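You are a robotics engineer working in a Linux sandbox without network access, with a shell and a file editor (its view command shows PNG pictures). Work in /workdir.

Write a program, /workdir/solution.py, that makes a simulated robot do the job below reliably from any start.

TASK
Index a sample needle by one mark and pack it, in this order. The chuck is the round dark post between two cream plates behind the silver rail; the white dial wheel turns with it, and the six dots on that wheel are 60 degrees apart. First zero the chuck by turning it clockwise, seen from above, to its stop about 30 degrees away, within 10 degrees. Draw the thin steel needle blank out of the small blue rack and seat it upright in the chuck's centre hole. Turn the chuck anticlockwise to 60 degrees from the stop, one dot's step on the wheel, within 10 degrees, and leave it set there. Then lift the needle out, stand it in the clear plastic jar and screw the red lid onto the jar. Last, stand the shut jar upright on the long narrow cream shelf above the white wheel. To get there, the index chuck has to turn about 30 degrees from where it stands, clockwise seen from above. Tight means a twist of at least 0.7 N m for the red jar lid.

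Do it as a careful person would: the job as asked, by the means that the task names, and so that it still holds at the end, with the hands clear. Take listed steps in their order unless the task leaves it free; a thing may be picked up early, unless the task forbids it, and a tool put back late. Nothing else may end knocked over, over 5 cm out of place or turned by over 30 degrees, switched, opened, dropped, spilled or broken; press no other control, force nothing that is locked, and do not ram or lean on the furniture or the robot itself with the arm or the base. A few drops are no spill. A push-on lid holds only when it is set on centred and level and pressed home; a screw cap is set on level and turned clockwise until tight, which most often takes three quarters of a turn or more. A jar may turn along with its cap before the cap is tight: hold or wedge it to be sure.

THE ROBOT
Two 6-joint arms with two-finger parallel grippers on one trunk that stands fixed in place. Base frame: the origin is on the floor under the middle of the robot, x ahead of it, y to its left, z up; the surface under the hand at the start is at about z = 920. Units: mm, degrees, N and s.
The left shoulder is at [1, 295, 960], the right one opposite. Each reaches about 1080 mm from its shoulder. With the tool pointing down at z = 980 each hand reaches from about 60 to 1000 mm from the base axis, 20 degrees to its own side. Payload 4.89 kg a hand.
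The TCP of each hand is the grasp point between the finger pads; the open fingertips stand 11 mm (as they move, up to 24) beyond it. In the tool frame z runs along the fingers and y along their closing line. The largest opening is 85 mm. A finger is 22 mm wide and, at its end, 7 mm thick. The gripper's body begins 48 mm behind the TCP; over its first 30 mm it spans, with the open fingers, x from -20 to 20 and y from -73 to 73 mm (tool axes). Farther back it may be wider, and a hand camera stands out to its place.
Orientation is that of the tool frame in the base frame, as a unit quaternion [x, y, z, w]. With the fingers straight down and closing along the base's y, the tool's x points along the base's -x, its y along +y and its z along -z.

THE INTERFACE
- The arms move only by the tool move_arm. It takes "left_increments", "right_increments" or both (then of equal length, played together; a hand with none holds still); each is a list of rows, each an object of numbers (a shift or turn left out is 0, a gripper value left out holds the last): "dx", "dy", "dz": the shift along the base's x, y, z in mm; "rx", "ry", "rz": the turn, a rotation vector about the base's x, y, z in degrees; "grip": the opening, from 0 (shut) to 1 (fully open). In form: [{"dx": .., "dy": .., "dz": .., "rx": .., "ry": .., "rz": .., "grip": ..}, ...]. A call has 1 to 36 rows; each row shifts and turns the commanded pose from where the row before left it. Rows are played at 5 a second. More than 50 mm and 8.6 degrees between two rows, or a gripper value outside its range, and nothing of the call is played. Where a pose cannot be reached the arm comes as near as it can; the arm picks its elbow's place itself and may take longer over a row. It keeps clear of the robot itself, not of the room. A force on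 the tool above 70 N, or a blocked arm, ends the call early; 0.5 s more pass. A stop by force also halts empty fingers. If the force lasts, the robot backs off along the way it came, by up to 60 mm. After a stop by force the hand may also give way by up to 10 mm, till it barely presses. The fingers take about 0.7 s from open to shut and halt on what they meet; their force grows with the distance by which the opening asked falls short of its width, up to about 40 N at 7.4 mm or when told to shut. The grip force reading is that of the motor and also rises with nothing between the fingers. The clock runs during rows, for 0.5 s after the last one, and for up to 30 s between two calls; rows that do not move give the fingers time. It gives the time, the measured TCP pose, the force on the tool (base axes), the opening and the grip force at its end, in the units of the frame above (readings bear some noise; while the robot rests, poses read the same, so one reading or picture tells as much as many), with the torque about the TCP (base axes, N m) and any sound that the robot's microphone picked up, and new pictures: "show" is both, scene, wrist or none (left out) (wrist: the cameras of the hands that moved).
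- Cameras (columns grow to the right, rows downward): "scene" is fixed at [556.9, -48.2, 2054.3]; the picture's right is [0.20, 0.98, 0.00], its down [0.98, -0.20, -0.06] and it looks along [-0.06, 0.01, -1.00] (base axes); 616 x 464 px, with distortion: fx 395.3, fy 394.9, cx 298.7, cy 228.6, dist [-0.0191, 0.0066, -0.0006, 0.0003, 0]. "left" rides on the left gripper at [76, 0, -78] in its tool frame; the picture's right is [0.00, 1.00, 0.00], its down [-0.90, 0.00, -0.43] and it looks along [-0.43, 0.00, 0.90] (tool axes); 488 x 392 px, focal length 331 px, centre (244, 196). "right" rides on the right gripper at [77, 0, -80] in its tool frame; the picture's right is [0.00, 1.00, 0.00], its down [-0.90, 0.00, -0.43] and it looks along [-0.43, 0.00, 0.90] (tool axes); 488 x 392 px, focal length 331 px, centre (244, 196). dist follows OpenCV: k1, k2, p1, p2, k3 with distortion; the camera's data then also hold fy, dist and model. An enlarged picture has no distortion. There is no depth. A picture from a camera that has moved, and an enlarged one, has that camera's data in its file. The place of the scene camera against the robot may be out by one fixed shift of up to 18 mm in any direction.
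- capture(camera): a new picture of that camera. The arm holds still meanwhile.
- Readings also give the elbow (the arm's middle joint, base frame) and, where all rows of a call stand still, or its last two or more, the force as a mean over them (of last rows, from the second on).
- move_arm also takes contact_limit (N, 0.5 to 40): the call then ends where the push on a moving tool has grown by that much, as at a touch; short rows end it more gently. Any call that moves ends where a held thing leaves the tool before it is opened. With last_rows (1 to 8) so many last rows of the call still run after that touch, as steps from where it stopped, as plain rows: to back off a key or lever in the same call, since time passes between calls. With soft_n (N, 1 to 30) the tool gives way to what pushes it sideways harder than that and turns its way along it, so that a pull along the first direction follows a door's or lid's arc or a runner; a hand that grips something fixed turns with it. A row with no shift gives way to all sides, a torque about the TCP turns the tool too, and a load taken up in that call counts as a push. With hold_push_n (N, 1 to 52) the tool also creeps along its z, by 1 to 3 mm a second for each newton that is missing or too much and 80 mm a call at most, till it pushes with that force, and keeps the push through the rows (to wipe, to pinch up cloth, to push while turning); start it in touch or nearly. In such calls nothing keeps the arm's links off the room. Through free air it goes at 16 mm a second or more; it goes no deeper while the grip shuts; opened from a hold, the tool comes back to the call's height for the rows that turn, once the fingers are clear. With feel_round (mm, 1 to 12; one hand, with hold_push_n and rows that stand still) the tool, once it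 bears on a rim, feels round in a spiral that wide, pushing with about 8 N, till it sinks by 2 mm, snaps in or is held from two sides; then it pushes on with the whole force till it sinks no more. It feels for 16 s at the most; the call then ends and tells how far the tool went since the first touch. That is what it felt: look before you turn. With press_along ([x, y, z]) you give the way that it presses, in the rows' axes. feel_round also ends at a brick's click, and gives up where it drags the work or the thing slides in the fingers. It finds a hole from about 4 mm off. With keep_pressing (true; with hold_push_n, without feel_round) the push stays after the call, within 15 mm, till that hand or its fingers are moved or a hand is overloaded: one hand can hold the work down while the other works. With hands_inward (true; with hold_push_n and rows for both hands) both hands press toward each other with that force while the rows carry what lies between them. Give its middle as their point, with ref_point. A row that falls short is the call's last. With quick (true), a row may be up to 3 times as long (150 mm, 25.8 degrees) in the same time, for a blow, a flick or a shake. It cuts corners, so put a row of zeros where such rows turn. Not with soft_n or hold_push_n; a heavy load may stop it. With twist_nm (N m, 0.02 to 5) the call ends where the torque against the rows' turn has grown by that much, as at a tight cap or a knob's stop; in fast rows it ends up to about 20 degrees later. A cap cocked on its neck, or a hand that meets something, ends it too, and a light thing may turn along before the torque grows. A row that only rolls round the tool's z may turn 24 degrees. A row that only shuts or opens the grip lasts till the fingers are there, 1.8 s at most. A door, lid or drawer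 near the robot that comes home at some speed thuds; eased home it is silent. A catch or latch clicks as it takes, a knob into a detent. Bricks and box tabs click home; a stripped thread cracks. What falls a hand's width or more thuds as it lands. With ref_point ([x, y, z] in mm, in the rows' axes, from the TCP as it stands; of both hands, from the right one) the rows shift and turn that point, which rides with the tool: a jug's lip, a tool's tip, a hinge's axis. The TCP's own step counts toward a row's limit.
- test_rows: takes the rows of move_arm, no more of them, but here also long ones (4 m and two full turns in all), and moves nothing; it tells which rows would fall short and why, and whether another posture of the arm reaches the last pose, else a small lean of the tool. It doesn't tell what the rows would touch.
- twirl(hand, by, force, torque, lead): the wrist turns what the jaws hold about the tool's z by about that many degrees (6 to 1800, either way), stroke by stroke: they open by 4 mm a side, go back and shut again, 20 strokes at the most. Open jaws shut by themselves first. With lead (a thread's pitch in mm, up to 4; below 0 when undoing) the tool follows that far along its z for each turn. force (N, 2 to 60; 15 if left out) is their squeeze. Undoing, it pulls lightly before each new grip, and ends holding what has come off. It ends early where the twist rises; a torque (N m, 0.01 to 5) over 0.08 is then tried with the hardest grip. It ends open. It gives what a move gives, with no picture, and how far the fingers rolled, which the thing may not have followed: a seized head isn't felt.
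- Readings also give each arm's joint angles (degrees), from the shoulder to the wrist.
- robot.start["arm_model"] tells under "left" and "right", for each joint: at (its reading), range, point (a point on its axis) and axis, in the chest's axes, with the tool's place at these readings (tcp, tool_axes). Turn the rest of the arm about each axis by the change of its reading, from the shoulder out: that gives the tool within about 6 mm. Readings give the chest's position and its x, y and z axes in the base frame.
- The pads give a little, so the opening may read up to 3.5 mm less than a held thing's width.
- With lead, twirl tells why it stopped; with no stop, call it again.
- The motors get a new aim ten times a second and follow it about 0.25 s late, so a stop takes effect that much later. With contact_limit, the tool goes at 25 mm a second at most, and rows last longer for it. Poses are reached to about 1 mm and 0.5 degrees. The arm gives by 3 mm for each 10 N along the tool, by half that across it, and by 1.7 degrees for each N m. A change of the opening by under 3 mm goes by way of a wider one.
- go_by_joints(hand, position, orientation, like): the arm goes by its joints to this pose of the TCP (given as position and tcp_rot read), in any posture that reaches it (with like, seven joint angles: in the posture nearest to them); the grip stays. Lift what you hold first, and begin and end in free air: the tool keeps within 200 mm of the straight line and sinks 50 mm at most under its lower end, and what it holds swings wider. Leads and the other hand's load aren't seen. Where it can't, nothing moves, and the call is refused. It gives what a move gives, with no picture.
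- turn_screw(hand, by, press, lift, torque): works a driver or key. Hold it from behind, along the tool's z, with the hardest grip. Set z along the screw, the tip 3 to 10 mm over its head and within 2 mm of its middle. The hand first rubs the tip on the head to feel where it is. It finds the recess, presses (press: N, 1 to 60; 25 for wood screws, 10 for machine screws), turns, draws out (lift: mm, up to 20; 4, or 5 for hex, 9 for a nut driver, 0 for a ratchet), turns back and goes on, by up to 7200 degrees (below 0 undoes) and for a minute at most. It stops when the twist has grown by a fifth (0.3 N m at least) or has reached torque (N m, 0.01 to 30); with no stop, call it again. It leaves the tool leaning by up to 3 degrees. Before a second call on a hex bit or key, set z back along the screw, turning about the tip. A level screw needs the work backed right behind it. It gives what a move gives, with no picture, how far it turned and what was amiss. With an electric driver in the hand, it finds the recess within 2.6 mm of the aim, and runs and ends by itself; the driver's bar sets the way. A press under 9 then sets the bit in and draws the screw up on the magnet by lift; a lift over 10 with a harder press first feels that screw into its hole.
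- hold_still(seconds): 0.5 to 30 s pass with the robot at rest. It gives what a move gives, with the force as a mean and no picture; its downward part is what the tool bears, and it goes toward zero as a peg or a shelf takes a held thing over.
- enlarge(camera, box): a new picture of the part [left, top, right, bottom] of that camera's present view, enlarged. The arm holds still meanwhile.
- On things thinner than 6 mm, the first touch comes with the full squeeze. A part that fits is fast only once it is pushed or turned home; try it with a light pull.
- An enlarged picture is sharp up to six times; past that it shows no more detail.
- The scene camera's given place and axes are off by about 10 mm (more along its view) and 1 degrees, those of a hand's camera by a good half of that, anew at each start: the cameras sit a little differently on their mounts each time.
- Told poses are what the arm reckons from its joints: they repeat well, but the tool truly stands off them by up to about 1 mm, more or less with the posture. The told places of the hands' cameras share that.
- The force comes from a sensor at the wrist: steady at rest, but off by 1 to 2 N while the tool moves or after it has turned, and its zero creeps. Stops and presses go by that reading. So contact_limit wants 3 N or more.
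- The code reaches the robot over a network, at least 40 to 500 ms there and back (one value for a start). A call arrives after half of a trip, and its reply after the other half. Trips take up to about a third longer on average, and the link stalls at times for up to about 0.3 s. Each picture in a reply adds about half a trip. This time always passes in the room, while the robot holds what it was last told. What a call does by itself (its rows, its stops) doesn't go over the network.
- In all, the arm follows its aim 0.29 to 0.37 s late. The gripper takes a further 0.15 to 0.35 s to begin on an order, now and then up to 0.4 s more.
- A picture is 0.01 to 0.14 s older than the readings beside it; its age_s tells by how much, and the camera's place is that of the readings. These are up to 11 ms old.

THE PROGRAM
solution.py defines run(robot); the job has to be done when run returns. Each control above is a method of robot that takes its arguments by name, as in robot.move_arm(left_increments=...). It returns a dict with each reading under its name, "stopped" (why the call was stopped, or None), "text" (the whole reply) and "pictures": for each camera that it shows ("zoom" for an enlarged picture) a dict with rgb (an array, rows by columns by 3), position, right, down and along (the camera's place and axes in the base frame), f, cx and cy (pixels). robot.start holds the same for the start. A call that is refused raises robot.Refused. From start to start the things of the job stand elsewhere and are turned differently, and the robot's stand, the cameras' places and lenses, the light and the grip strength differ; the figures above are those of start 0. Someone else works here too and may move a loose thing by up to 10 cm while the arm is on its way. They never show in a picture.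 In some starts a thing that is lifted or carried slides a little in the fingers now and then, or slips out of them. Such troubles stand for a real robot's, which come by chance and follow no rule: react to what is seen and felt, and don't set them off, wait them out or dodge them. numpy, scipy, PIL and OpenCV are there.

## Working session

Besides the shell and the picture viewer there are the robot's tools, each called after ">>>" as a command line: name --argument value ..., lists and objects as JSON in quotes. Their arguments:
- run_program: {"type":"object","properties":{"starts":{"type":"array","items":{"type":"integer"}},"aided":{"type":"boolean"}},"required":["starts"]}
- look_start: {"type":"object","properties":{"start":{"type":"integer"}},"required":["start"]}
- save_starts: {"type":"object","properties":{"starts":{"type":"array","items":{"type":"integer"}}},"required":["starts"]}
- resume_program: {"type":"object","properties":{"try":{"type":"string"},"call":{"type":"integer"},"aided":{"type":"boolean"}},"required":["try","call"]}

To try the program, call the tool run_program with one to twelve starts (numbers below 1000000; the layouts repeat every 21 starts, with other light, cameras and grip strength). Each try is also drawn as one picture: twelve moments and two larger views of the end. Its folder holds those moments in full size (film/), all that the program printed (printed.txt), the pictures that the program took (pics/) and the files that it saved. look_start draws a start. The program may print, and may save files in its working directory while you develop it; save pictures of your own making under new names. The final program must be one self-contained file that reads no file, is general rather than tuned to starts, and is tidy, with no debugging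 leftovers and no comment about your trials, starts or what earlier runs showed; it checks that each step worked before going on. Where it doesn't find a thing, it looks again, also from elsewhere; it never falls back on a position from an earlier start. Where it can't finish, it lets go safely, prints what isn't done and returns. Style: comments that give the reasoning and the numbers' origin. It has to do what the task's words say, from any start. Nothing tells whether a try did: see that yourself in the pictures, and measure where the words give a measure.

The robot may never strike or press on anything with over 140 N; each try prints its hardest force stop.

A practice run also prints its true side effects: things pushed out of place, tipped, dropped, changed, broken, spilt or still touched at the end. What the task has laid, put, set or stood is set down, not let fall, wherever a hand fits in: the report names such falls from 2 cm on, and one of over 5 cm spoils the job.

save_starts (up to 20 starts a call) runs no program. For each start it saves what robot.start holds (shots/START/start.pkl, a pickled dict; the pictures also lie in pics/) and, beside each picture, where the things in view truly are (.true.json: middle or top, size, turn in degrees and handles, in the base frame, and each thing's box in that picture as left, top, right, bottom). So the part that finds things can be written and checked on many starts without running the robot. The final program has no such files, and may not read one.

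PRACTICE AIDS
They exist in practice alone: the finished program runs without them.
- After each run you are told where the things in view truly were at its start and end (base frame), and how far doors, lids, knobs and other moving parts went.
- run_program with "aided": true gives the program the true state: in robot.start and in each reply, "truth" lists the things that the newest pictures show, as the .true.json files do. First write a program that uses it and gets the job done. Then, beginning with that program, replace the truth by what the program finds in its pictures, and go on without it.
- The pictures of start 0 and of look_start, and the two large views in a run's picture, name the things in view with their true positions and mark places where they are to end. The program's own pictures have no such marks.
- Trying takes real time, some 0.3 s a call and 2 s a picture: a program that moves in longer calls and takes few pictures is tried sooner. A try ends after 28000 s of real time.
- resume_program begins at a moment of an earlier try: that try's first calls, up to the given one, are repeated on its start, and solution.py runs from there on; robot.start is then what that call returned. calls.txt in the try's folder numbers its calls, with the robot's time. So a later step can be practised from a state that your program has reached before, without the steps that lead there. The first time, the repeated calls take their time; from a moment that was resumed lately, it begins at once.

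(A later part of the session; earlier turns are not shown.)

```bash
sed -n 1080,1410p /workdir/solution.py
```

```text
            self.retake_lid_from_rim()
        if hand.load is None:
            self.clear_hands()
            self.take_lid()
        if not self.left.spans(2 * JAR_RADIUS):
            self.hold_jar()
        hand.rise(rim + 75)
        self.wind_wrist(-165)
        hand.go(at_height(self.seen[find_open_jar], rim + 75) - 58 * hand.axes[:, 0])
        jar = self.confirm(find_open_jar, "jar", BENCH + RING_HEIGHT, play=10.0)
        # The lid may have slid in the fingers. Touched down off centre it rests on the rim, at a known
        # height, and hides the red ring, so the camera can tell just where it is.
        hand.go(at_height(jar, rim + LID_HOLD + 18) + 12 * hand.axes[:, 0], pace=20.0)
        if not hand.feel(-55 * Z, pace=2.5):
            raise Trouble("the lid does not meet the jar")
        on_rim, lid = hand.position, self.find_lid_on_rim()
        lid = on_rim if lid is None else lid
        hand.go(on_rim + at_height(jar - lid, 3), pace=5.0, draw=3 * Z)
        hand.feel(-25 * Z)
        # Centred, the lid sinks 8 mm over the neck before its thread bears.
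        if hand.position[2] > on_rim[2] - 5:
            hand.play([[0]] * 3, hold_push_n=10, feel_round=5)
        if hand.position[2] > on_rim[2] - 5:
            raise Trouble("the lid does not go over the jar's neck")
        self.seen[find_shut_jar] = at_height(hand.position - (on_rim - lid), BENCH)
        hand.loosen()

    def regrip_lid(self, wrist):
        """Take the lid on the jar by its whole height. Gives what the torque sensor read with the hand free."""
        hand = self.right
        hand.loosen()
        self.wind_wrist(wrist)
        hand.go(self.seen[find_shut_jar] + (LID_HEIGHT + 12) * Z, swing(hand.axes[:, 2], -Z) @ hand.axes, pace=5.0)
        free = hand.read("moment")[2]
        hand.grip(2 * LID_RADIUS, "lid")
        return free

    def screw_down(self):
        """Turn the lid clockwise until it seats, with a new grip whenever the wrist runs out."""
        hand = self.right
        for _ in range(3):
            self.regrip_lid(-165)
            # The thread is about 250 degrees long. Near its end the pace is so slow that the arm's lag adds 0.2 N m.
            stopped = any(hand.twist(-degrees, pace, hold_push_n=8, twist_nm=0.35)
                          for degrees, pace in ((180, 6.0), (68, 2.0), (68, 2.0)))
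            turned = hand.read("joint angles")[6] + 165
            if stopped and self.lid_turn + turned < 150:
                hand.twist(turned, 6.0)
                raise Trouble("the lid binds before it is down")
            self.lid_turn += turned
            if stopped:
                return
        raise Trouble("the lid's thread does not take")

    def tighten(self):
        """Twist the seated lid on in small steps, reading the twist that it bears after each.

        The jar can slip by some 10 degrees in the left hand before it holds, so a dip is no reason to stop.
        """
        hand, twist = self.right, 0.0
        free = self.regrip_lid(min(hand.read("joint angles")[6], 100))
        for _ in range(25):
            hand.twist(-2.0, 2.5)
            twist = max(twist, hand.read("moment")[2] - free)
            if twist > TIGHT + 0.3:
                break
        hand.loosen()
        if twist < TIGHT + 0.05:
            raise Trouble(f"the lid took only {twist:.2f} N m")

    def clear_hands(self):
        self.right.rise()
        self.wind_wrist(self.right.read("joint angles")[0])
        self.park_left()

    def sees_lid_over(self, spot):
        """Whether the lid shows where it would on a jar that stands upright at this place."""
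        view = self.right.look()
        across = np.linspace(-22, 22, 12)[:, None, None] * unit(np.cross(Z, spot - view.origin))
        return np.mean(view.sample(view.redness(), spot + across + (LID_HEIGHT + np.c_[-4:5]) * Z) > 0.3) > 0.8

    def take_shut_jar(self):
        """The shelf is out of reach with the fingers straight down, so the hand leans by 45 degrees."""
        hand = self.right
        self.clear_hands()
        if not self.can_find(find_shut_jar):
            self.rescue_jar()
        jar = self.seen[find_shut_jar]
        # Coming from the left keeps the wrist away from its own shoulder, and yet short of the other arm.
        axes = tool(1.5 * bearing(jar - RIGHT_SHOULDER) - 85, 45)
        hold = jar + SHELVING_HOLD * Z
        hand.go(hold - 70 * axes[:, 2] + 70 * Z, axes, opening=FULL_OPENING)
        hand.go(hold - 70 * axes[:, 2], pace=12.0, contact_limit=8)
        if not self.sees_lid_over(jar):
            raise Trouble("the shut jar has moved")
        hand.go(hold, pace=15.0)
        hand.pick(2 * JAR_RADIUS, "shut jar")

    def leave_shelf(self):
        """Let go and draw back. True if the jar stands on the shelf."""
        hand = self.right
        hand.release(FULL_OPENING)
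        hand.back_off(110)
        standing = self.sees_lid_over(self.shelf)
        hand.go(np.array(BENCH_LOOKOUTS[0]), tool())
        return standing

    def shelve_jar(self):
        hand = self.right
        if hand.load is None:
            if apart(hand.position, self.shelf) < 20 and self.leave_shelf():
                return
            self.take_shut_jar()
        # The jar can slide down by 35 mm and still be held, so it is carried 40 mm over the shelf.
        # Pointing straight away from its shoulder, the hand reaches farthest.
        over_shelf = self.shelf + (SHELVING_HOLD + 40) * Z
        hand.go(at_height(hand.position, over_shelf[2]))
        hand.go(over_shelf, tool(bearing(self.shelf - RIGHT_SHOULDER), 45))
        if not hand.feel(-70 * Z, pace=3.0):
            raise Trouble("the jar does not meet the shelf")
        if not self.leave_shelf():
            raise Trouble("the jar does not stand on the shelf")

    # ---- things that have fallen

    def find_fallen_needle(self, view, near, reach):
        for rod in find_bright_rods(view, near, reach):
            # The bench's edge and the rail's have bright lines of their own, which all run along the rail.
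            along_rail = abs(wrap(rod[2] - self.machine_yaw - 90, 180)) < 5
            nearest, farthest = (BENCH_FRONT - 45, CHAIN_FRONT) if along_rail else (BENCH_FRONT, 0)
            if farthest < self.before_rail(rod) < nearest:
                return rod
        return None

    def look_along(self, finder, name, near, aside=0.0):
        """Measure a lying thing from over its own line, or from so far aside, toward the middle of the bench.

        Gives the finder's answer, the handy yaw of its line, and the camera's place.
        """
        yaw = handy(near[2])
        across = heading(yaw + 90) * np.copysign(aside, (HANDOVER - near) @ heading(yaw + 90))
        self.right.go(at_height(near, TRAVEL - 110) + across, tool(yaw))
        view = self.right.look()
        found = finder(view, near, 40)
        if found is None or apart(found, near) > 30:
            raise Trouble(f"the {name} has moved")
        return found, yaw + wrap(found[2] - yaw, 180), view.origin

    def sight_fallen_needle(self):
        """The needle's middle, yaw and slope, for one end may rest on something. Each view gives a plane."""
        finder = self.find_fallen_needle
        rod, yaw, eye = self.look_along(finder, "needle", self.hover_over(finder, "needle"))
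        other_rod, other_yaw, other_eye = self.look_along(finder, "needle", rod, aside=90.0)
        ray, other_ray = (at_height(seen, BENCH + NEEDLE_RADIUS) - origin
                          for seen, origin in ((rod, eye), (other_rod, other_eye)))
        normal, other_normal = np.cross(ray, heading(yaw)), np.cross(other_ray, heading(other_yaw))
        way = unit(np.cross(normal, other_normal))
        way *= np.sign(way @ heading(yaw))
        middle = eye + ray * ((other_eye - eye) @ other_normal) / (ray @ other_normal)
        return middle, bearing(way), np.degrees(np.arcsin(way[2]))

    def roll_over(self, hold, yaw, lean, rolls, width, name):
        """Pass the right hand's load to the left, which rolls it about its own level line of approach.

        The left takes it at `hold`, a point in the right tool's frame, with the right hand at `yaw` from that line.
        It goes from the first of `rolls` to the second; a growing roll brings up what lay to the line's left.
        """
        right, left = self.right, self.left
        line = bearing(sideways_tool(HANDOVER)[:, 2])
        self.righting = True
        right.go(at_height(right.position, HANDOVER[2] + FINGERTIP), draw=20 * Z)
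        for part in sorted({90, yaw}):      # by way of 90 degrees the wrist never runs out
            right.go(HANDOVER - tool(line + part, lean) @ hold, tool(line + part, lean))
        self.swing_left(-bearing(HANDOVER - LEFT_SHOULDER))
        axes = turn(heading(line), rolls[0]) @ sideways_tool(HANDOVER)
        left.go(HANDOVER - 90 * axes[:, 2], axes, opening=min(width + 40, 78))
        left.go(HANDOVER - 10 * axes[:, 2], pace=15.0)
        # As the left shuts it may pull the thing out of the right's fingers, and that is no mishap.
        carried, right.load = right.load, None
        left.release(0.0)
        right.release(carried + 9)
        right.go(right.position + 160 * Z, tool(line + yaw), draw=30 * Z)
        left.pick(width, name)
        if left.play(steps(0 * X, turn(heading(line), (rolls[1] - rolls[0]) / 2), 1.0) * 2,
                     ref_point=(HANDOVER - left.position).tolist()):
            raise Trouble(f"the {name} met something as it was turned")

    def pick_up_needle(self):
        """Pinch the fallen needle. Gives its middle (tool frame), the hand's lean against it and its longer side."""
        hand = self.right
        self.can_find(find_lid)
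        self.hover_over(find_open_jar, "jar")
        rod = self.hover_over(self.find_fallen_needle, "needle")
        # The hand will lean back from the machine, or forward where the shoulder is near.
        sense = 1 if apart(rod, RIGHT_SHOULDER) > 450 else -1
        self.make_room(rod - 30 * sense * heading(handy(rod[2])), NEEDLE_LENGTH / 2)
        middle, yaw, slope = self.sight_fallen_needle()

        def grasp(lean, along):
            axes = tool(yaw, lean)
            corner = np.array([10 * np.sign(lean), 0, FINGERTIP - 1])
            return middle + along * X @ turn(Y, slope) @ turn(Z, -yaw) - axes @ corner, axes

        # On the flat the pads' level edges squeeze so thin a thing out again, while their corners hold it,
        # the better the more the hand leans.
        leans = [0] if abs(slope) > 10 else [35 * sense, 20 * sense]
        choices = [(lean, np.sign(lean - slope) * along) for lean in leans for along in (-5, -15, 15, -30, 30, -45, 45)]
        lean, along = max(choices, key=lambda choice: self.elbow_room(*grasp(*choice), 14))
        position, axes = grasp(lean, along)
        hand.go(at_height(position, hand.position[2]), axes, opening=14.0)
        hand.go(at_height(position, max(position[2], RAIL_TOP + FINGERTIP) + 15))
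        # The fingertips bear on what the needle lies on with some 12 N, or they would ride over it.
        press = 5 * Z * hand.feel(position - 15 * Z - hand.position, pace=2.5)
        hand.play([-press])
        hand.pick(2 * NEEDLE_RADIUS, "needle")
        hand.play([press])
        return hand.to_tool(middle) * [1, 0, 1], lean - slope, -np.sign(along)

    def rescue_needle(self, hold):
        """Pick up the fallen needle, have the left hand turn it upright, and take it by its top again."""
        hand = self.right
        middle, lean, side = self.pick_up_needle()
        # The left hand takes the longer end, 20 mm short of its tip.
        end = middle + side * (NEEDLE_LENGTH / 2 - 20) * X @ tool(0, lean)
        # With half of its lean the right arm neither runs out of reach nor crowds its shoulder.
        self.roll_over(end, 90, lean / 2, (side * 90 - lean / 2, 0), 2 * NEEDLE_RADIUS, "needle")
        # The shut fingertips find the height of its top.
        hand.go(HANDOVER + (NEEDLE_LENGTH + FINGERTIP + 5) * Z, opening=0.0)
        if not hand.feel(-50 * Z):
            raise Trouble("the needle's top is not to be felt")
        top = hand.to_base(FINGERTIP * Z)
        hand.go(hand.position + 5 * Z)
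        hand.release(NEEDLE_OPENING)
        self.pinch_needle(top, Z, hold)
        self.righting = False
        self.park_left()

    def lid_is_hollow(self):
        """Whether the lid under the hand lies upside down: then shut fingertips find no top at its height."""
        hand = self.right
        start = hand.position
        hand.release(0.0)
        hollow = not hand.feel((BENCH + LID_THICKNESS - 6 + FINGERTIP - start[2]) * Z)
        hand.go(start)
        hand.release(LID_OPENING)
        return hollow

    def right_lid(self):
        hand = self.right
        self.roll_over((LID_HOLD - LID_THICKNESS / 2) * Z - 12 * X, 180, 0, (-90, 90), LID_THICKNESS, "lid")
        lid = HANDOVER + 12 * hand.axes[:, 0] - LID_THICKNESS / 2 * Z
        hand.go(lid + 65 * Z, opening=LID_OPENING)
        hand.go(lid + LID_HOLD * Z, pace=5.0, contact_limit=8)
        hand.pick(2 * LID_RADIUS, "lid")
        self.righting = False
        self.park_left()

    def rescue_jar(self):
        """Pick up the fallen shut jar near its foot, and have the left hand stand it on the bench."""
        hand = self.right
        jar, yaw, _ = self.look_along(find_lying_jar, "shut jar", self.hover_over(find_lying_jar, "shut jar"))
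        hand.go(at_height(jar, hand.position[2]) - 40 * heading(jar[2]), tool(yaw), opening=78.0)
        # The fingertips meet what the jar lies on at about the same time as the palm meets the jar.
        hand.feel((BENCH - hand.position[2]) * Z, pace=4.0)
        hand.go(hand.position + 10 * Z)
        hand.pick(2 * JAR_RADIUS, "shut jar")
        side = 1 if hand.axes[:, 0] @ heading(jar[2]) > 0 else -1
        self.roll_over(side * 65 * X, 90, 0, (side * 90, 0), 2 * JAR_RADIUS, "shut jar")
        self.left.go(at_height(self.left.position, BENCH + JAR_HOLD + 35))
        if not self.left.feel(-55 * Z):
            raise Trouble("the shut jar does not meet the bench")
        self.righting = False
        self.park_left()
        self.seen[find_shut_jar] = HANDOVER
        self.hover_over(find_shut_jar, "shut jar")

    # ---- trouble

    def persist(self, step):
        """Do a step; after a mishap, begin it anew from what is then seen and felt."""
        for remaining in reversed(range(TRIES)):
            try:
                if self.righting:
                    self.let_go()
                elif self.right.load is None:
                    self.right.loosen()
                return step()
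            except (Trouble, ValueError) as trouble:      # the latter from a fit that had nothing to go on
                if not remaining:
                    raise Trouble(trouble) from None

    def let_go(self):
        """Set down what the hands carry and take them clear."""
        right, left = self.right, self.left
        if right.load is None:
            right.loosen()
            right.rise()
        if left.load is not None:
            left.feel(at_height(left.position, BENCH + JAR_HOLD) - left.position, pace=4.0)
        self.park_left()
        if right.load is not None:
            position, axes = right.picked_at
            right.play(steps(max(TRAVEL - right.position[2], 0) * Z, np.eye(3), 20.0))
            self.wind_wrist(right.read("joint angles")[0])
            right.go(at_height(position, TRAVEL), axes)
            right.feel(position - right.position, pace=4.0)
            right.loosen()
            right.back_off(70)
        self.righting = False


def run(robot):
    job = Job(robot)
    plan = [("clearing the left arm", job.park_left),
            ("finding the chuck and the shelf", job.find_machine),
            ("zeroing the chuck", job.zero_chuck),
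            ("seating the needle in the chuck", job.seat_needle),
            ("indexing the chuck", job.index_chuck),
            ("standing the needle in the jar", job.stand_needle_in_jar),
            ("setting the lid on the jar", job.set_lid_on),
            ("screwing the lid down", job.screw_down),
            ("tightening the lid", job.tighten),
            ("standing the jar on the shelf", job.shelve_jar)]
    for number, (_, step) in enumerate(plan):
        try:
            job.persist(step)
        except Trouble as trouble:
            print(f"Stopped: {trouble}. Not done:", "; ".join(name for name, _ in plan[number:]))
            with suppress(Trouble):
                job.let_go()
            return
```

```bash
sed -n 318,436p /workdir/solution.py
```

```text
            for rise in (-thickness / 2, thickness / 2):
                scale = 1 / (1 - rise / (view.origin[2] - near[2]))
                seen = view.origin[:2] + (guess[:2] - view.origin[:2]) * scale
                gaps.append(np.hypot(*(rim[:, :2] - seen).T) - guess[2] * scale)
            return np.minimum(*gaps)

        fit = least_squares(misfit, [*grid[cell][:2], radius], loss="cauchy", f_scale=0.4)
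        # Fingers may hide a third of the outline, and blur spreads the red outward by up to three pixels.
        if np.sum(abs(fit.fun) < 1.0) >= 40 and -2.0 < fit.x[2] - radius < 1.0 + 3 * view.pixel_size(grid[cell]):
            return at_height(fit.x, near[2])
    return None


def find_open_jar(view, near, reach):
    """The jar's foot. The clear plastic hardly shows, so it is found by the red ring on its neck."""
    ring = find_red_round(view, at_height(near, BENCH + RING_HEIGHT), reach, RING_RADIUS, RING_THICKNESS, True)
    return None if ring is None else at_height(ring, BENCH)


def find_shut_jar(view, near, reach):
    lid = find_red_round(view, at_height(near, BENCH + LID_HEIGHT), reach, LID_RADIUS, LID_THICKNESS, False)
    return None if lid is None else at_height(lid, BENCH)


def find_lid(view, near, reach):
    lid = find_red_round(view, at_height(near, BENCH + LID_THICKNESS / 2), reach, LID_RADIUS, LID_THICKNESS, False)
    return None if lid is None else at_height(lid, BENCH)


def find_lying_jar(view, near, reach):
    """(x, y, bearing of the lid) of the shut jar on its side: a red bar across the end of a pale one."""
    step, red, shade = 3.0, view.redness(), view.shade()
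    grid = level_grid(at_height(near, BENCH + JAR_RADIUS), reach + 70, step)
    best = (0.25, None)
    for cell in peaks(band_mean(view.sample(red, grid), step, 0, 20), 21, 3):
        for yaw in np.arange(-180.0, 180, 2.5):
            around = level_grid(grid[cell] - 66 * heading(yaw), 120, step, yaw)
            reds, shades = view.sample(red, around), view.sample(shade, around, float(np.median(shade)))
            lid = patch_mean(reds, step, (69, 0), (12, 45)) - patch_mean(reds, step, (0, 0), (80, 50))
            # Both of the body's long sides must stand out from what lies beside them.
            sides = [patch_mean(np.tanh(3 * (shades - np.roll(shades, -side * 4, 1))), step, (-15, side * 24), (100, 6))
                     for side in (-1, 1)]
            score = np.maximum(lid, 0) * sum(sides) / 2
            if score.max() > best[0]:
                best = score.max(), np.array([*around[peak(score)][:2], yaw])
    return best[1]


def find_rack(view, near, reach):
    """(x, y, yaw) of the rack: a box of its size is fitted to the outline of a blue patch."""
    blue = cv2.morphologyEx((view.blueness() > 0.27).astype(np.uint8), cv2.MORPH_CLOSE, np.ones((5, 5)))
    # Opening takes off the needle, which mirrors the rack's blue.
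    blue = cv2.morphologyEx(blue, cv2.MORPH_OPEN, cv2.getStructuringElement(cv2.MORPH_ELLIPSE, (7, 7)))
    corners = np.array([[x, y, z] for x in (-0.5, 0.5) for y in (-0.5, 0.5) for z in (0, 1)]) * RACK_SIZE
    ways = heading(np.arange(0.0, 360, 7.5))[:, :2].T
    outlines = cv2.findContours(blue, cv2.RETR_EXTERNAL, cv2.CHAIN_APPROX_NONE)[0]
    for outline in sorted(outlines, key=cv2.contourArea, reverse=True)[:4]:
        pixels = outline[:, 0] + 0.5
        first = view.on_level(pixels.mean(axis=0), BENCH + RACK_SIZE[2] / 2)
        if apart(first, near) > reach:
            continue
        extent = (pixels @ ways).max(axis=0) + 0.5

        def misfit(pose):
            seen = view.project(at_height(pose, BENCH) + corners @ turn(Z, pose[2]).T)
            return ((seen @ ways).max(axis=0) - extent) * view.pixel_size(first)

        fit = min((least_squares(misfit, [*first[:2], yaw], loss="soft_l1") for yaw in (-60, 0, 60)),
                  key=lambda result: result.cost)
        if np.mean(abs(fit.fun)) < 2.5:
            return np.array([*fit.x[:2], wrap(fit.x[2], 180)])
    return None


def trace_needle(view, start, end, start_play, end_play):
    """Look for the needle near a line, as two edges 3 mm apart that keep straight.

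    Gives the two ends, shifted across the line of sight onto the needle, and how well it stands out.
    Bare steel mirrors its surroundings, so edges of either sign count.
    """
    step, rows = 0.1, 60
    across = unit(np.cross(end - start, start - view.origin))
    half = int((max(start_play, end_play) + 4) / step)
    along = np.linspace(0, 1, rows)
    strip = start + along[:, None, None] * (end - start) + (np.arange(-half, half + 1) * step)[:, None] * across
    slope = gaussian_filter1d(view.sample(view.shade(), strip, np.nan), 1.2, axis=1, order=1)
    edge = np.sqrt(abs(np.nan_to_num(slope)) / step)
    width = round(NEEDLE_RADIUS / step)
    pair = np.minimum(np.roll(edge, width, axis=1), np.roll(edge, -width, axis=1))
    firsts, lasts = (np.arange(-int(play / step), int(play / step) + 1) for play in (start_play, end_play))
    cells = np.rint(firsts[:, None, None] * (1 - along) + lasts[:, None] * along).astype(int) + half
    score = np.minimum(pair, 0.9)[np.arange(rows), cells].mean(axis=2)
    i, j = peak(score)
    return start + firsts[i] * step * across, end + lasts[j] * step * across, score[i, j] - np.median(score)


def find_tip(view, pinch, tip):
    """Pixel of the held needle's lower end, seen against the plain rail. It is expected near `tip`."""
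    way = unit(tip - pinch)
    start, end, clarity = trace_needle(view, pinch + 25 * way, tip - 15 * way, 2.0, 4.0)
    if clarity < NEEDLE_CLARITY:
        return None
    across = unit(np.cross(end - start, start - view.origin))
    line = end + np.arange(-15.0, 55.0, 0.2)[:, None] * unit(end - start)
    shade = view.sample(view.shade(), line[:, None] + np.array([-3.5, -0.3, 0.3, 3.5])[:, None] * across, np.nan)
    darker = np.nan_to_num(np.exp(shade) @ [1, -1, -1, 1])
    return view.project(line[np.argmax(np.cumsum(darker - np.percentile(darker, 90) / 2))])


def darkest_line_in(view, jar):
    """How much darker than the jar's pale inner wall anything thin is that shows through its mouth."""
    rays = level_grid(jar + NEEDLE_LENGTH * Z, 45, 0.4) - view.origin

    def from_axis(height):
        to_axis = jar + height * Z - view.origin
        return np.linalg.norm(rays * to_axis[2] / rays[..., 2:] - to_axis, axis=2)

    wall = (from_axis(RING_HEIGHT) < RING_RADIUS - 4.5) & (from_axis(0) > JAR_RADIUS - 3)
    plan = view.sample(view.shade(), view.origin + rays)
```

>>> run_program --starts '[8400,8401,8402,8403,8404,8405,8406,8407,8408,8409,8410,8411]'

```text
start 8400: the program ran to its end; ended at 318 s after 174 calls; force stops 0; side effects: none; picture: runs/049_start8400/film.png
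truly, at the start (base frame, mm): index chuck middle [685.0, -183.0, 1006.0], turned to 30.0 degrees (shut 0.0, open 240.0); needle blank middle [366.0, 167.0, 986.0], turned -90.0 degrees; index chuck bore top [685.0, -183.0, 1000.0], turned -60.0 degrees; needle jar middle [459.0, 0.0, 994.0], turned 25.0 degrees; narrow feed shelf top [800.0, -40.0, 1078.0], turned -90.0 degrees; blue needle rack middle [400.0, 169.0, 942.0], turned 0.0 degrees; banded card pack middle [402.0, 295.0, 957.0], turned -90.0 degrees; card holder middle [400.0, 295.0, 950.0], turned -90.0 degrees; white index wheel middle [654.0, 18.0, 975.0], turned to 30.0 degrees (shut 0.0, open 240.0); red jar lid middle [380.0, -200.0, 927.0], turned -90.0 degrees
truly, at the end (base frame, mm): index chuck middle [685.0, -183.0, 1006.0], turned to 60.1 degrees (shut 0.0, open 240.0); needle blank middle [792.0, -29.0, 1141.0], turned 82.0 degrees; index chuck bore top [685.0, -183.0, 1000.0], turned -30.0 degrees; needle jar middle [801.0, -25.0, 1152.0], turned 79.0 degrees; narrow feed shelf top [800.0, -40.0, 1078.0], turned -90.0 degrees; blue needle rack middle [400.0, 169.0, 942.0], turned 0.0 degrees; banded card pack middle [402.0, 295.0, 957.0], turned -90.0 degrees; white index wheel middle [654.0, 18.0, 975.0], turned to 60.1 degrees (shut 0.0, open 240.0); red jar lid middle [801.0, -25.0, 1222.0], turned -104.0 degrees; card holder middle [400.0, 295.0, 950.0], turned -90.0 degrees
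truly, parts that move: index chuck turns from 0 (shut) to 240 (open) degrees: 30 at the start, 0.2 to 60.1 on the way, 60.1 at the end; white index wheel turns from 0 (shut) to 240 (open) degrees: 30 at the start, 0.2 to 60.1 on the way, 60.1 at the end

start 8401: the program ran to its end; ended at 376 s after 178 calls; force stops 0; side effects: none; picture: runs/049_start8401/film.png
truly, at the start (base frame, mm): index chuck middle [685.0, -133.0, 1006.0], turned to 30.0 degrees (shut 0.0, open 240.0); needle blank middle [366.0, 202.0, 986.0], turned -90.0 degrees; index chuck bore top [685.0, -133.0, 1000.0], turned -60.0 degrees; needle jar middle [486.0, -3.0, 994.0], turned -132.0 degrees; narrow feed shelf top [800.0, 10.0, 1078.0], turned -90.0 degrees; needle pallet middle [711.0, -322.0, 1196.0], turned -90.0 degrees; needle pallet middle [710.0, -321.0, 1176.0], turned -91.0 degrees; needle pallet middle [711.0, -323.0, 1155.0], turned -90.0 degrees; needle pallet middle [710.0, -322.0, 1135.0], turned -90.0 degrees; blue needle rack middle [400.0, 204.0, 942.0], turned 0.0 degrees; needle pallet middle [711.0, -321.0, 1114.0], turned -91.0 degrees; red jar lid middle [380.0, -150.0, 927.0], turned -90.0 degrees; needle pallet middle [710.0, -323.0, 1094.0], turned -90.0 degrees; needle pallet middle [711.0, -322.0, 1073.0], turned -90.0 degrees; needle pallet middle [710.0, -321.0, 1053.0], turned -91.0 degrees; needle pallet middle [711.0, -323.0, 1033.0], turned -90.0 degrees
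truly, at the end (base frame, mm): index chuck middle [685.0, -133.0, 1006.0], turned to 59.8 degrees (shut 0.0, open 240.0); needle blank middle [798.0, 14.0, 1141.0], turned 74.0 degrees; index chuck bore top [685.0, -133.0, 1000.0], turned -30.0 degrees; needle jar middle [802.0, 25.0, 1152.0], turned -86.0 degrees; narrow feed shelf top [800.0, 10.0, 1078.0], turned -90.0 degrees; banded card pack middle [402.0, 345.0, 957.0], turned -90.0 degrees; card holder middle [400.0, 345.0, 950.0], turned -90.0 degrees; blue needle rack middle [400.0, 203.0, 942.0], turned 1.0 degrees; red jar lid middle [802.0, 25.0, 1222.0], turned -124.0 degrees; white index wheel middle [654.0, 68.0, 975.0], turned to 59.8 degrees (shut 0.0, open 240.0)
truly, parts that move: index chuck turns from 0 (shut) to 240 (open) degrees: 30 at the start, 0.1 to 59.8 on the way, 59.8 at the end; white index wheel turns from 0 (shut) to 240 (open) degrees: 30 at the start, 0.1 to 59.8 on the way, 59.8 at the end

start 8402: the program ran to its end; ended at 434 s after 200 calls; force stops 0; side effects: none; picture: runs/049_start8402/film.png
truly, at the start (base frame, mm): index chuck middle [685.0, -133.0, 1006.0], turned to 30.0 degrees (shut 0.0, open 240.0); needle blank middle [366.0, 109.0, 986.0], turned -90.0 degrees; index chuck bore top [685.0, -133.0, 1000.0], turned -60.0 degrees; needle jar middle [328.0, -66.0, 994.0], turned -30.0 degrees; narrow feed shelf top [800.0, 10.0, 1078.0], turned -90.0 degrees; needle pallet middle [711.0, -322.0, 1196.0], turned -90.0 degrees; needle pallet middle [710.0, -321.0, 1176.0], turned -90.0 degrees; needle pallet middle [711.0, -323.0, 1155.0], turned -89.0 degrees; needle pallet middle [710.0, -322.0, 1135.0], turned -90.0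 degrees; blue needle rack middle [400.0, 111.0, 942.0], turned 0.0 degrees; needle pallet middle [711.0, -321.0, 1114.0], turned -91.0 degrees; needle pallet middle [710.0, -323.0, 1094.0], turned -90.0 degrees; red jar lid middle [380.0, -150.0, 927.0], turned -90.0 degrees; needle pallet middle [711.0, -322.0, 1073.0], turned -90.0 degrees; needle pallet middle [710.0, -321.0, 1053.0], turned -90.0 degrees; banded card pack middle [402.0, 345.0, 957.0], turned -90.0 degrees
truly, at the end (base frame, mm): index chuck middle [685.0, -133.0, 1006.0], turned to 61.3 degrees (shut 0.0, open 240.0); needle blank middle [808.0, 16.0, 1141.0], turned -24.0 degrees; index chuck bore top [685.0, -133.0, 1000.0], turned -29.0 degrees; needle jar middle [798.0, 21.0, 1152.0], turned 10.0 degrees; narrow feed shelf top [800.0, 10.0, 1078.0], turned -90.0 degrees; blue needle rack middle [400.0, 111.0, 942.0], turned 0.0 degrees; banded card pack middle [402.0, 345.0, 957.0], turned -90.0 degrees; card holder middle [400.0, 345.0, 950.0], turned -90.0 degrees; red jar lid middle [798.0, 21.0, 1222.0], turned -114.0 degrees; white index wheel middle [654.0, 68.0, 975.0], turned to 61.3 degrees (shut 0.0, open 240.0)
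truly, parts that move: index chuck turns from 0 (shut) to 240 (open) degrees: 30 at the start, 0.3 to 61.3 on the way, 61.3 at the end; white index wheel turns from 0 (shut) to 240 (open) degrees: 30 at the start, 0.3 to 61.3 on the way, 61.3 at the end

start 8403: the program ran to its end; ended at 326 s after 176 calls; force stops 0; side effects: none; picture: runs/049_start8403/film.png
truly, at the start (base frame, mm): index chuck middle [685.0, -183.0, 1006.0], turned to 30.0 degrees (shut 0.0, open 240.0); needle blank middle [415.0, 98.0, 986.0], turned -90.0 degrees; index chuck bore top [685.0, -183.0, 1000.0], turned -60.0 degrees; needle jar middle [334.0, -26.0, 994.0], turned 120.0 degrees; narrow feed shelf top [800.0, -40.0, 1078.0], turned -90.0 degrees; needle pallet middle [711.0, -372.0, 1196.0], turned -90.0 degrees; needle pallet middle [710.0, -371.0, 1176.0], turned -91.0 degrees; red jar lid middle [380.0, -200.0, 927.0], turned -90.0 degrees; needle pallet middle [711.0, -373.0, 1155.0], turned -90.0 degrees; needle pallet middle [710.0, -372.0, 1135.0], turned -90.0 degrees; needle pallet middle [711.0, -371.0, 1114.0], turned -91.0 degrees; needle pallet middle [710.0, -373.0, 1094.0], turned -90.0 degrees; needle pallet middle [711.0, -372.0, 1073.0], turned -90.0 degrees; blue needle rack middle [449.0, 100.0, 942.0], turned 0.0 degrees; needle pallet middle [710.0, -371.0, 1053.0], turned -91.0 degrees; needle pallet middle [711.0, -373.0, 1033.0], turned -90.0 degrees
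truly, at the end (base frame, mm): index chuck middle [685.0, -183.0, 1006.0], turned to 59.8 degrees (shut 0.0, open 240.0); needle blank middle [790.0, -27.0, 1141.0], turned -20.0 degrees; index chuck bore top [685.0, -183.0, 1000.0], turned -30.0 degrees; needle jar middle [801.0, -25.0, 1152.0], turned 158.0 degrees; narrow feed shelf top [800.0, -40.0, 1078.0], turned -90.0 degrees; blue needle rack middle [449.0, 100.0, 942.0], turned 0.0 degrees; banded card pack middle [402.0, 295.0, 957.0], turned -90.0 degrees; white index wheel middle [654.0, 18.0, 975.0], turned to 59.8 degrees (shut 0.0, open 240.0); red jar lid middle [801.0, -25.0, 1222.0], turned -116.0 degrees; card holder middle [400.0, 295.0, 950.0], turned -90.0 degrees
truly, parts that move: index chuck turns from 0 (shut) to 240 (open) degrees: 30 at the start, 0.3 to 59.8 on the way, 59.8 at the end; white index wheel turns from 0 (shut) to 240 (open) degrees: 30 at the start, 0.3 to 59.8 on the way, 59.8 at the end

start 8404: the program ran to its end; ended at 352 s after 194 calls; force stops 0; side effects: none; picture: runs/049_start8404/film.png
truly, at the start (base frame, mm): index chuck middle [685.0, -133.0, 1006.0], turned to 30.0 degrees (shut 0.0, open 240.0); needle blank middle [366.0, 183.0, 986.0], turned -90.0 degrees; index chuck bore top [685.0, -133.0, 1000.0], turned -60.0 degrees; needle jar middle [430.0, -11.0, 994.0], turned -74.0 degrees; narrow feed shelf top [800.0, 10.0, 1078.0], turned -90.0 degrees; blue needle rack middle [400.0, 185.0, 942.0], turned 0.0 degrees; red jar lid middle [380.0, -150.0, 927.0], turned -90.0 degrees; banded card pack middle [402.0, 345.0, 957.0], turned -90.0 degrees; card holder middle [400.0, 345.0, 950.0], turned -90.0 degrees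; needle pallet middle [711.0, -322.0, 1196.0], turned -90.0 degrees; needle pallet middle [710.0, -321.0, 1176.0], turned -90.0 degrees; needle pallet middle [711.0, -323.0, 1155.0], turned -89.0 degrees; needle pallet middle [710.0, -322.0, 1135.0], turned -90.0 degrees; needle pallet middle [711.0, -321.0, 1114.0], turned -91.0 degrees; white index wheel middle [654.0, 68.0, 975.0], turned to 30.0 degrees (shut 0.0, open 240.0); needle pallet middle [710.0, -323.0, 1094.0], turned -90.0 degrees
truly, at the end (base frame, mm): index chuck middle [685.0, -133.0, 1006.0], turned to 61.0 degrees (shut 0.0, open 240.0); needle blank middle [796.0, 14.0, 1141.0], turned -23.0 degrees; index chuck bore top [685.0, -133.0, 1000.0], turned -29.0 degrees; needle jar middle [801.0, 24.0, 1152.0], turned -33.0 degrees; banded card pack middle [402.0, 345.0, 957.0], turned -90.0 degrees; blue needle rack middle [401.0, 184.0, 942.0], turned 1.0 degrees; card holder middle [400.0, 345.0, 950.0], turned -90.0 degrees; red jar lid middle [801.0, 24.0, 1222.0], turned -117.0 degrees; white index wheel middle [654.0, 68.0, 975.0], turned to 61.0 degrees (shut 0.0, open 240.0)
truly, parts that move: index chuck turns from 0 (shut) to 240 (open) degrees: 30 at the start, 0.5 to 61 on the way, 61 at the end; white index wheel turns from 0 (shut) to 240 (open) degrees: 30 at the start, 0.5 to 61 on the way, 61 at the end

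start 8405: the program ran to its end; ended at 351 s after 196 calls; force stops 0; side effects: none; picture: runs/049_start8405/film.png
truly, at the start (base frame, mm): index chuck middle [685.0, -183.0, 1006.0], turned to 30.0 degrees (shut 0.0, open 240.0); needle blank middle [366.0, 140.0, 986.0], turned -90.0 degrees; index chuck bore top [685.0, -183.0, 1000.0], turned -60.0 degrees; needle jar middle [460.0, -161.0, 994.0], turned -113.0 degrees; narrow feed shelf top [800.0, -40.0, 1078.0], turned -90.0 degrees; blue needle rack middle [400.0, 142.0, 942.0], turned 0.0 degrees; needle pallet middle [711.0, -372.0, 1196.0], turned -90.0 degrees; needle pallet middle [710.0, -371.0, 1176.0], turned -90.0 degrees; needle pallet middle [711.0, -373.0, 1155.0], turned -89.0 degrees; banded card pack middle [402.0, 295.0, 957.0], turned -90.0 degrees; needle pallet middle [710.0, -372.0, 1135.0], turned -90.0 degrees; white index wheel middle [654.0, 18.0, 975.0], turned to 30.0 degrees (shut 0.0, open 240.0); red jar lid middle [380.0, -200.0, 927.0], turned -90.0 degrees; needle pallet middle [711.0, -371.0, 1114.0], turned -91.0 degrees; card holder middle [400.0, 295.0, 950.0], turned -90.0 degrees; needle pallet middle [710.0, -373.0, 1094.0], turned -90.0 degrees
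truly, at the end (base frame, mm): index chuck middle [685.0, -183.0, 1006.0], turned to 60.3 degrees (shut 0.0, open 240.0); needle blank middle [813.0, -26.0, 1141.0], turned 95.0 degrees; index chuck bore top [685.0, -183.0, 1000.0], turned -30.0 degrees; needle jar middle [802.0, -26.0, 1152.0], turned -51.0 degrees; blue needle rack middle [400.0, 142.0, 942.0], turned 0.0 degrees; banded card pack middle [402.0, 295.0, 957.0], turned -90.0 degrees; white index wheel middle [654.0, 18.0, 975.0], turned to 60.3 degrees (shut 0.0, open 240.0); red jar lid middle [802.0, -26.0, 1222.0], turned -111.0 degrees; card holder middle [400.0, 295.0, 950.0], turned -90.0 degrees
truly, parts that move: index chuck turns from 0 (shut) to 240 (open) degrees: 30 at the start, 0.2 to 60.3 on the way, 60.3 at the end; white index wheel turns from 0 (shut) to 240 (open) degrees: 30 at the start, 0.2 to 60.3 on the way, 60.3 at the end

start 8406: the program ran to its end; ended at 323 s after 170 calls; force stops 0; side effects: none; picture: runs/049_start8406/film.png
truly, at the start (base frame, mm): index chuck middle [685.0, -133.0, 1006.0], turned to 30.0 degrees (shut 0.0, open 240.0); needle blank middle [366.0, 205.0, 986.0], turned -90.0 degrees; index chuck bore top [685.0, -133.0, 1000.0], turned -60.0 degrees; needle jar middle [487.0, -7.0, 994.0], turned 88.0 degrees; narrow feed shelf top [800.0, 10.0, 1078.0], turned -90.0 degrees; blue needle rack middle [400.0, 207.0, 942.0], turned 0.0 degrees; banded card pack middle [402.0, 345.0, 957.0], turned -90.0 degrees; card holder middle [400.0, 345.0, 950.0], turned -90.0 degrees; white index wheel middle [654.0, 68.0, 975.0], turned to 30.0 degrees (shut 0.0, open 240.0); needle pallet middle [711.0, -322.0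, 1196.0], turned -90.0 degrees; red jar lid middle [380.0, -150.0, 927.0], turned -90.0 degrees; needle pallet middle [710.0, -321.0, 1176.0], turned -90.0 degrees
truly, at the end (base frame, mm): index chuck middle [685.0, -133.0, 1006.0], turned to 62.1 degrees (shut 0.0, open 240.0); needle blank middle [801.0, 12.0, 1141.0], turned 95.0 degrees; index chuck bore top [685.0, -133.0, 1000.0], turned -28.0 degrees; needle jar middle [802.0, 23.0, 1152.0], turned 148.0 degrees; narrow feed shelf top [800.0, 10.0, 1078.0], turned -90.0 degrees; banded card pack middle [402.0, 345.0, 957.0], turned -90.0 degrees; card holder middle [400.0, 345.0, 950.0], turned -90.0 degrees; blue needle rack middle [400.0, 207.0, 942.0], turned 0.0 degrees; red jar lid middle [802.0, 23.0, 1222.0], turned -101.0 degrees; white index wheel middle [654.0, 68.0, 975.0], turned to 62.1 degrees (shut 0.0, open 240.0)
truly, parts that move: index chuck turns from 0 (shut) to 240 (open) degrees: 30 at the start, 0.4 to 62.1 on the way, 62.1 at the end; white index wheel turns from 0 (shut) to 240 (open) degrees: 30 at the start, 0.4 to 62.1 on the way, 62.1 at the end

start 8407: the program ran to its end; ended at 387 s after 185 calls; force stops 0; side effects: none; picture: runs/049_start8407/film.png
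truly, at the start (base frame, mm): index chuck middle [685.0, -133.0, 1006.0], turned to 30.0 degrees (shut 0.0, open 240.0); needle blank middle [366.0, 125.0, 986.0], turned -90.0 degrees; index chuck bore top [685.0, -133.0, 1000.0], turned -60.0 degrees; needle jar middle [488.0, -180.0, 994.0], turned -123.0 degrees; narrow feed shelf top [800.0, 10.0, 1078.0], turned -90.0 degrees; blue needle rack middle [400.0, 127.0, 942.0], turned 0.0 degrees; red jar lid middle [380.0, -150.0, 927.0], turned -90.0 degrees; white index wheel middle [654.0, 68.0, 975.0], turned to 30.0 degrees (shut 0.0, open 240.0); needle pallet middle [711.0, -322.0, 1196.0], turned -90.0 degrees; needle pallet middle [710.0, -321.0, 1176.0], turned -90.0 degrees; banded card pack middle [402.0, 345.0, 957.0], turned -90.0 degrees; needle pallet middle [711.0, -323.0, 1155.0], turned -89.0 degrees
truly, at the end (base frame, mm): index chuck middle [685.0, -133.0, 1006.0], turned to 60.1 degrees (shut 0.0, open 240.0); needle blank middle [810.0, 17.0, 1141.0], turned 115.0 degrees; index chuck bore top [685.0, -133.0, 1000.0], turned -30.0 degrees; needle jar middle [802.0, 24.0, 1152.0], turned -39.0 degrees; blue needle rack middle [401.0, 127.0, 942.0], turned 0.0 degrees; banded card pack middle [402.0, 345.0, 957.0], turned -90.0 degrees; card holder middle [400.0, 345.0, 950.0], turned -90.0 degrees; red jar lid middle [802.0, 24.0, 1222.0], turned -102.0 degrees; white index wheel middle [654.0, 68.0, 975.0], turned to 60.1 degrees (shut 0.0, open 240.0)
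truly, parts that move: index chuck turns from 0 (shut) to 240 (open) degrees: 30 at the start, 0.1 to 60.1 on the way, 60.1 at the end; white index wheel turns from 0 (shut) to 240 (open) degrees: 30 at the start, 0.1 to 60.1 on the way, 60.1 at the end

start 8408: the program ran to its end; ended at 332 s after 171 calls; force stops 0; side effects: none; picture: runs/049_start8408/film.png
truly, at the start (base frame, mm): index chuck middle [685.0, -133.0, 1006.0], turned to 30.0 degrees (shut 0.0, open 240.0); needle blank middle [401.0, 148.0, 986.0], turned -90.0 degrees; index chuck bore top [685.0, -133.0, 1000.0], turned -60.0 degrees; needle jar middle [460.0, 18.0, 994.0], turned 148.0 degrees; narrow feed shelf top [800.0, 10.0, 1078.0], turned -90.0 degrees; red jar lid middle [380.0, -150.0, 927.0], turned -90.0 degrees; needle pallet middle [711.0, -322.0, 1196.0], turned -90.0 degrees; blue needle rack middle [435.0, 150.0, 942.0], turned 0.0 degrees; needle pallet middle [710.0, -321.0, 1176.0], turned -91.0 degrees; needle pallet middle [711.0, -323.0, 1155.0], turned -90.0 degrees; needle pallet middle [710.0, -322.0, 1135.0], turned -90.0 degrees; needle pallet middle [711.0, -321.0, 1114.0], turned -91.0 degrees; banded card pack middle [402.0, 345.0, 957.0], turned -90.0 degrees; needle pallet middle [710.0, -323.0, 1094.0], turned -90.0 degrees; needle pallet middle [711.0, -322.0, 1073.0], turned -90.0 degrees; card holder middle [400.0, 345.0, 950.0], turned -90.0 degrees
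truly, at the end (base frame, mm): index chuck middle [685.0, -133.0, 1006.0], turned to 60.5 degrees (shut 0.0, open 240.0); needle blank middle [794.0, 13.0, 1141.0], turned -4.0 degrees; index chuck bore top [685.0, -133.0, 1000.0], turned -30.0 degrees; needle jar middle [799.0, 22.0, 1152.0], turned -153.0 degrees; banded card pack middle [402.0, 345.0, 957.0], turned -90.0 degrees; blue needle rack middle [435.0, 150.0, 942.0], turned 0.0 degrees; card holder middle [400.0, 345.0, 950.0], turned -90.0 degrees; red jar lid middle [799.0, 22.0, 1222.0], turned -87.0 degrees; white index wheel middle [654.0, 68.0, 975.0], turned to 60.5 degrees (shut 0.0, open 240.0)
truly, parts that move: index chuck turns from 0 (shut) to 240 (open) degrees: 30 at the start, 0.2 to 60.5 on the way, 60.5 at the end; white index wheel turns from 0 (shut) to 240 (open) degrees: 30 at the start, 0.2 to 60.5 on the way, 60.5 at the end

start 8409: the program ran to its end; ended at 552 s after 245 calls; force stops 0; side effects: none; picture: runs/049_start8409/film.png
truly, at the start (base frame, mm): index chuck middle [685.0, -133.0, 1006.0], turned to 30.0 degrees (shut 0.0, open 240.0); needle blank middle [366.0, 220.0, 986.0], turned -90.0 degrees; index chuck bore top [685.0, -133.0, 1000.0], turned -60.0 degrees; needle jar middle [398.0, 104.0, 994.0], turned 128.0 degrees; narrow feed shelf top [800.0, 10.0, 1078.0], turned -90.0 degrees; blue needle rack middle [400.0, 222.0, 942.0], turned 0.0 degrees; red jar lid middle [380.0, -150.0, 927.0], turned -90.0 degrees; banded card pack middle [402.0, 345.0, 957.0], turned -90.0 degrees; card holder middle [400.0, 345.0, 950.0], turned -90.0 degrees; needle pallet middle [710.0, -321.0, 1176.0], turned -91.0 degrees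; needle pallet middle [711.0, -323.0, 1155.0], turned -90.0 degrees; needle pallet middle [710.0, -322.0, 1135.0], turned -90.0 degrees; needle pallet middle [711.0, -321.0, 1114.0], turned -91.0 degrees; white index wheel middle [654.0, 68.0, 975.0], turned to 30.0 degrees (shut 0.0, open 240.0); needle pallet middle [710.0, -323.0, 1094.0], turned -90.0 degrees; needle pallet middle [711.0, -322.0, 1073.0], turned -90.0 degrees
truly, at the end (base frame, mm): index chuck middle [685.0, -133.0, 1006.0], turned to 62.0 degrees (shut 0.0, open 240.0); needle blank middle [806.0, 15.0, 1141.0], turned 116.0 degrees; index chuck bore top [685.0, -133.0, 1000.0], turned -28.0 degrees; needle jar middle [797.0, 23.0, 1152.0], turned 165.0 degrees; narrow feed shelf top [800.0, 10.0, 1078.0], turned -90.0 degrees; banded card pack middle [402.0, 345.0, 957.0], turned -90.0 degrees; card holder middle [400.0, 345.0, 950.0], turned -90.0 degrees; blue needle rack middle [401.0, 222.0, 942.0], turned 0.0 degrees; red jar lid middle [797.0, 23.0, 1222.0], turned -111.0 degrees; white index wheel middle [654.0, 68.0, 975.0], turned to 62.0 degrees (shut 0.0, open 240.0)
truly, parts that move: index chuck turns from 0 (shut) to 240 (open) degrees: 30 at the start, 0.5 to 62 on the way, 62 at the end; white index wheel turns from 0 (shut) to 240 (open) degrees: 30 at the start, 0.5 to 62 on the way, 62 at the end

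start 8410: the program ran to its end; ended at 323 s after 222 calls; force stops 0; side effects: none; picture: runs/049_start8410/film.png
truly, at the start (base frame, mm): index chuck middle [685.0, -133.0, 1006.0], turned to 30.0 degrees (shut 0.0, open 240.0); needle blank middle [366.0, 206.0, 986.0], turned -90.0 degrees; index chuck bore top [685.0, -133.0, 1000.0], turned -60.0 degrees; needle jar middle [433.0, 55.0, 994.0], turned 176.0 degrees; narrow feed shelf top [800.0, 10.0, 1078.0], turned -90.0 degrees; blue needle rack middle [400.0, 208.0, 942.0], turned 0.0 degrees; red jar lid middle [380.0, -150.0, 927.0], turned -90.0 degrees; banded card pack middle [402.0, 345.0, 957.0], turned -90.0 degrees; card holder middle [400.0, 345.0, 950.0], turned -90.0 degrees; needle pallet middle [710.0, -322.0, 1135.0], turned -90.0 degrees; white index wheel middle [654.0, 68.0, 975.0], turned to 30.0 degrees (shut 0.0, open 240.0); needle pallet middle [711.0, -321.0, 1114.0], turned -91.0 degrees; needle pallet middle [710.0, -323.0, 1094.0], turned -90.0 degrees; needle pallet middle [711.0, -322.0, 1073.0], turned -90.0 degrees
truly, at the end (base frame, mm): index chuck middle [685.0, -133.0, 1006.0], turned to 0.2 degrees (shut 0.0, open 240.0); needle blank middle [629.0, -101.0, 959.0], turned 26.0 degrees; index chuck bore top [685.0, -133.0, 1000.0], turned -90.0 degrees; needle jar middle [433.0, 55.0, 994.0], turned 176.0 degrees; narrow feed shelf top [800.0, 10.0, 1078.0], turned -90.0 degrees; red jar lid middle [380.0, -150.0, 927.0], turned -90.0 degrees; needle pallet middle [711.0, -322.0, 1196.0], turned -90.0 degrees; needle pallet middle [710.0, -321.0, 1176.0], turned -91.0 degrees; white index wheel middle [654.0, 68.0, 975.0],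 turned to 0.2 degrees (shut 0.0, open 240.0); needle pallet middle [711.0, -323.0, 1155.0], turned -90.0 degrees; needle pallet middle [710.0, -322.0, 1135.0], turned -90.0 degrees; needle pallet middle [711.0, -321.0, 1114.0], turned -91.0 degrees; banded card pack middle [402.0, 345.0, 957.0], turned -90.0 degrees; needle pallet middle [710.0, -323.0, 1094.0], turned -90.0 degrees; needle pallet middle [711.0, -322.0, 1073.0], turned -90.0 degrees; card holder middle [400.0, 345.0, 950.0], turned -90.0 degrees
truly, parts that move: index chuck turns from 0 (shut) to 240 (open) degrees: 30 at the start, 0.2 to 30.1 on the way, 0.2 at the end; white index wheel turns from 0 (shut) to 240 (open) degrees: 30 at the start, 0.2 to 30.1 on the way, 0.2 at the end
Stopped: the needle is not to be seen. Not done: seating the needle in the chuck; indexing the chuck; standing the needle in the jar; setting the lid on the jar; screwing the lid down; tightening the lid; standing the jar on the shelf

start 8411: the program ran to its end; ended at 380 s after 185 calls; force stops 0; side effects: none; picture: runs/049_start8411/film.png
truly, at the start (base frame, mm): index chuck middle [685.0, -133.0, 1006.0], turned to 30.0 degrees (shut 0.0, open 240.0); needle blank middle [440.0, 149.0, 986.0], turned -90.0 degrees; index chuck bore top [685.0, -133.0, 1000.0], turned -60.0 degrees; needle jar middle [401.0, -229.0, 994.0], turned 21.0 degrees; narrow feed shelf top [800.0, 10.0, 1078.0], turned -90.0 degrees; needle pallet middle [711.0, -322.0, 1196.0], turned -90.0 degrees; needle pallet middle [710.0, -321.0, 1176.0], turned -91.0 degrees; needle pallet middle [711.0, -323.0, 1155.0], turned -90.0 degrees; needle pallet middle [710.0, -322.0, 1135.0], turned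 -90.0 degrees; needle pallet middle [711.0, -321.0, 1114.0], turned -91.0 degrees; needle pallet middle [710.0, -323.0, 1094.0], turned -90.0 degrees; needle pallet middle [711.0, -322.0, 1073.0], turned -90.0 degrees; needle pallet middle [710.0, -321.0, 1053.0], turned -91.0 degrees; needle pallet middle [711.0, -323.0, 1033.0], turned -90.0 degrees; blue needle rack middle [477.0, 150.0, 942.0], turned 0.0 degrees; needle pallet middle [710.0, -322.0, 1012.0], turned -90.0 degrees
truly, at the end (base frame, mm): index chuck middle [685.0, -133.0, 1006.0], turned to 61.8 degrees (shut 0.0, open 240.0); needle blank middle [801.0, 31.0, 1141.0], turned 42.0 degrees; index chuck bore top [685.0, -133.0, 1000.0], turned -28.0 degrees; needle jar middle [801.0, 20.0, 1152.0], turned 119.0 degrees; narrow feed shelf top [800.0, 10.0, 1078.0], turned -90.0 degrees; banded card pack middle [402.0, 345.0, 957.0], turned -90.0 degrees; blue needle rack middle [477.0, 150.0, 942.0], turned 0.0 degrees; card holder middle [400.0, 345.0, 950.0], turned -90.0 degrees; red jar lid middle [801.0, 20.0, 1222.0], turned -81.0 degrees; white index wheel middle [654.0, 68.0, 975.0], turned to 61.8 degrees (shut 0.0, open 240.0)
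truly, parts that move: index chuck turns from 0 (shut) to 240 (open) degrees: 30 at the start, 0.3 to 61.8 on the way, 61.8 at the end; white index wheel turns from 0 (shut) to 240 (open) degrees: 30 at the start, 0.3 to 61.8 on the way, 61.8 at the end
```

```bash
cd /workdir/runs/049_start8410; ls | head; ls pics | wc -l; cut -c1-260 calls.txt | sed -n 25,90p
```

```text
calls.txt
film
film.png
pics
printed.txt
solution.py
200
25 41.1 s move_arm
26 45.3 s move_arm
27 47.1 s move_arm
28 48.5 s move_arm
29 50.5 s move_arm
30 50.6 s enlarge
31 52.1 s move_arm
32 55.6 s move_arm
33 55.7 s capture
34 57.0 s move_arm
35 57.2 s capture
36 59.6 s move_arm
37 59.7 s capture
38 61.9 s move_arm
39 62.0 s enlarge
40 65.6 s move_arm
41 65.7 s enlarge
42 67.5 s move_arm
43 67.6 s enlarge
44 70.4 s move_arm
45 72.2 s move_arm
46 75.2 s move_arm
47 78.3 s move_arm
48 78.4 s enlarge
49 80.5 s move_arm
50 80.5 s enlarge
51 81.8 s move_arm
52 84.4 s move_arm
53 86.0 s move_arm
54 88.0 s move_arm
55 88.0 s enlarge
56 90.1 s move_arm
57 90.1 s enlarge
58 91.4 s move_arm
59 94.5 s move_arm
60 96.0 s move_arm
61 98.2 s move_arm
62 98.2 s enlarge
63 100.4 s move_arm
64 100.5 s enlarge
65 101.7 s move_arm
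66 107.9 s move_arm
67 109.7 s move_arm
68 111.5 s move_arm
69 115.1 s move_arm
70 115.2 s enlarge
71 118.4 s move_arm
72 118.5 s enlarge
73 119.9 s move_arm
74 123.1 s move_arm
75 123.2 s capture
76 125.7 s move_arm
77 125.8 s capture
78 128.0 s move_arm
79 128.1 s enlarge
80 131.6 s move_arm
81 131.6 s enlarge
82 133.5 s move_arm
83 135.9 s move_arm
84 136.1 s capture
85 138.2 s move_arm
86 138.2 s capture
87 140.7 s move_arm
88 140.8 s capture
89 142.6 s move_arm
90 142.7 s capture
```

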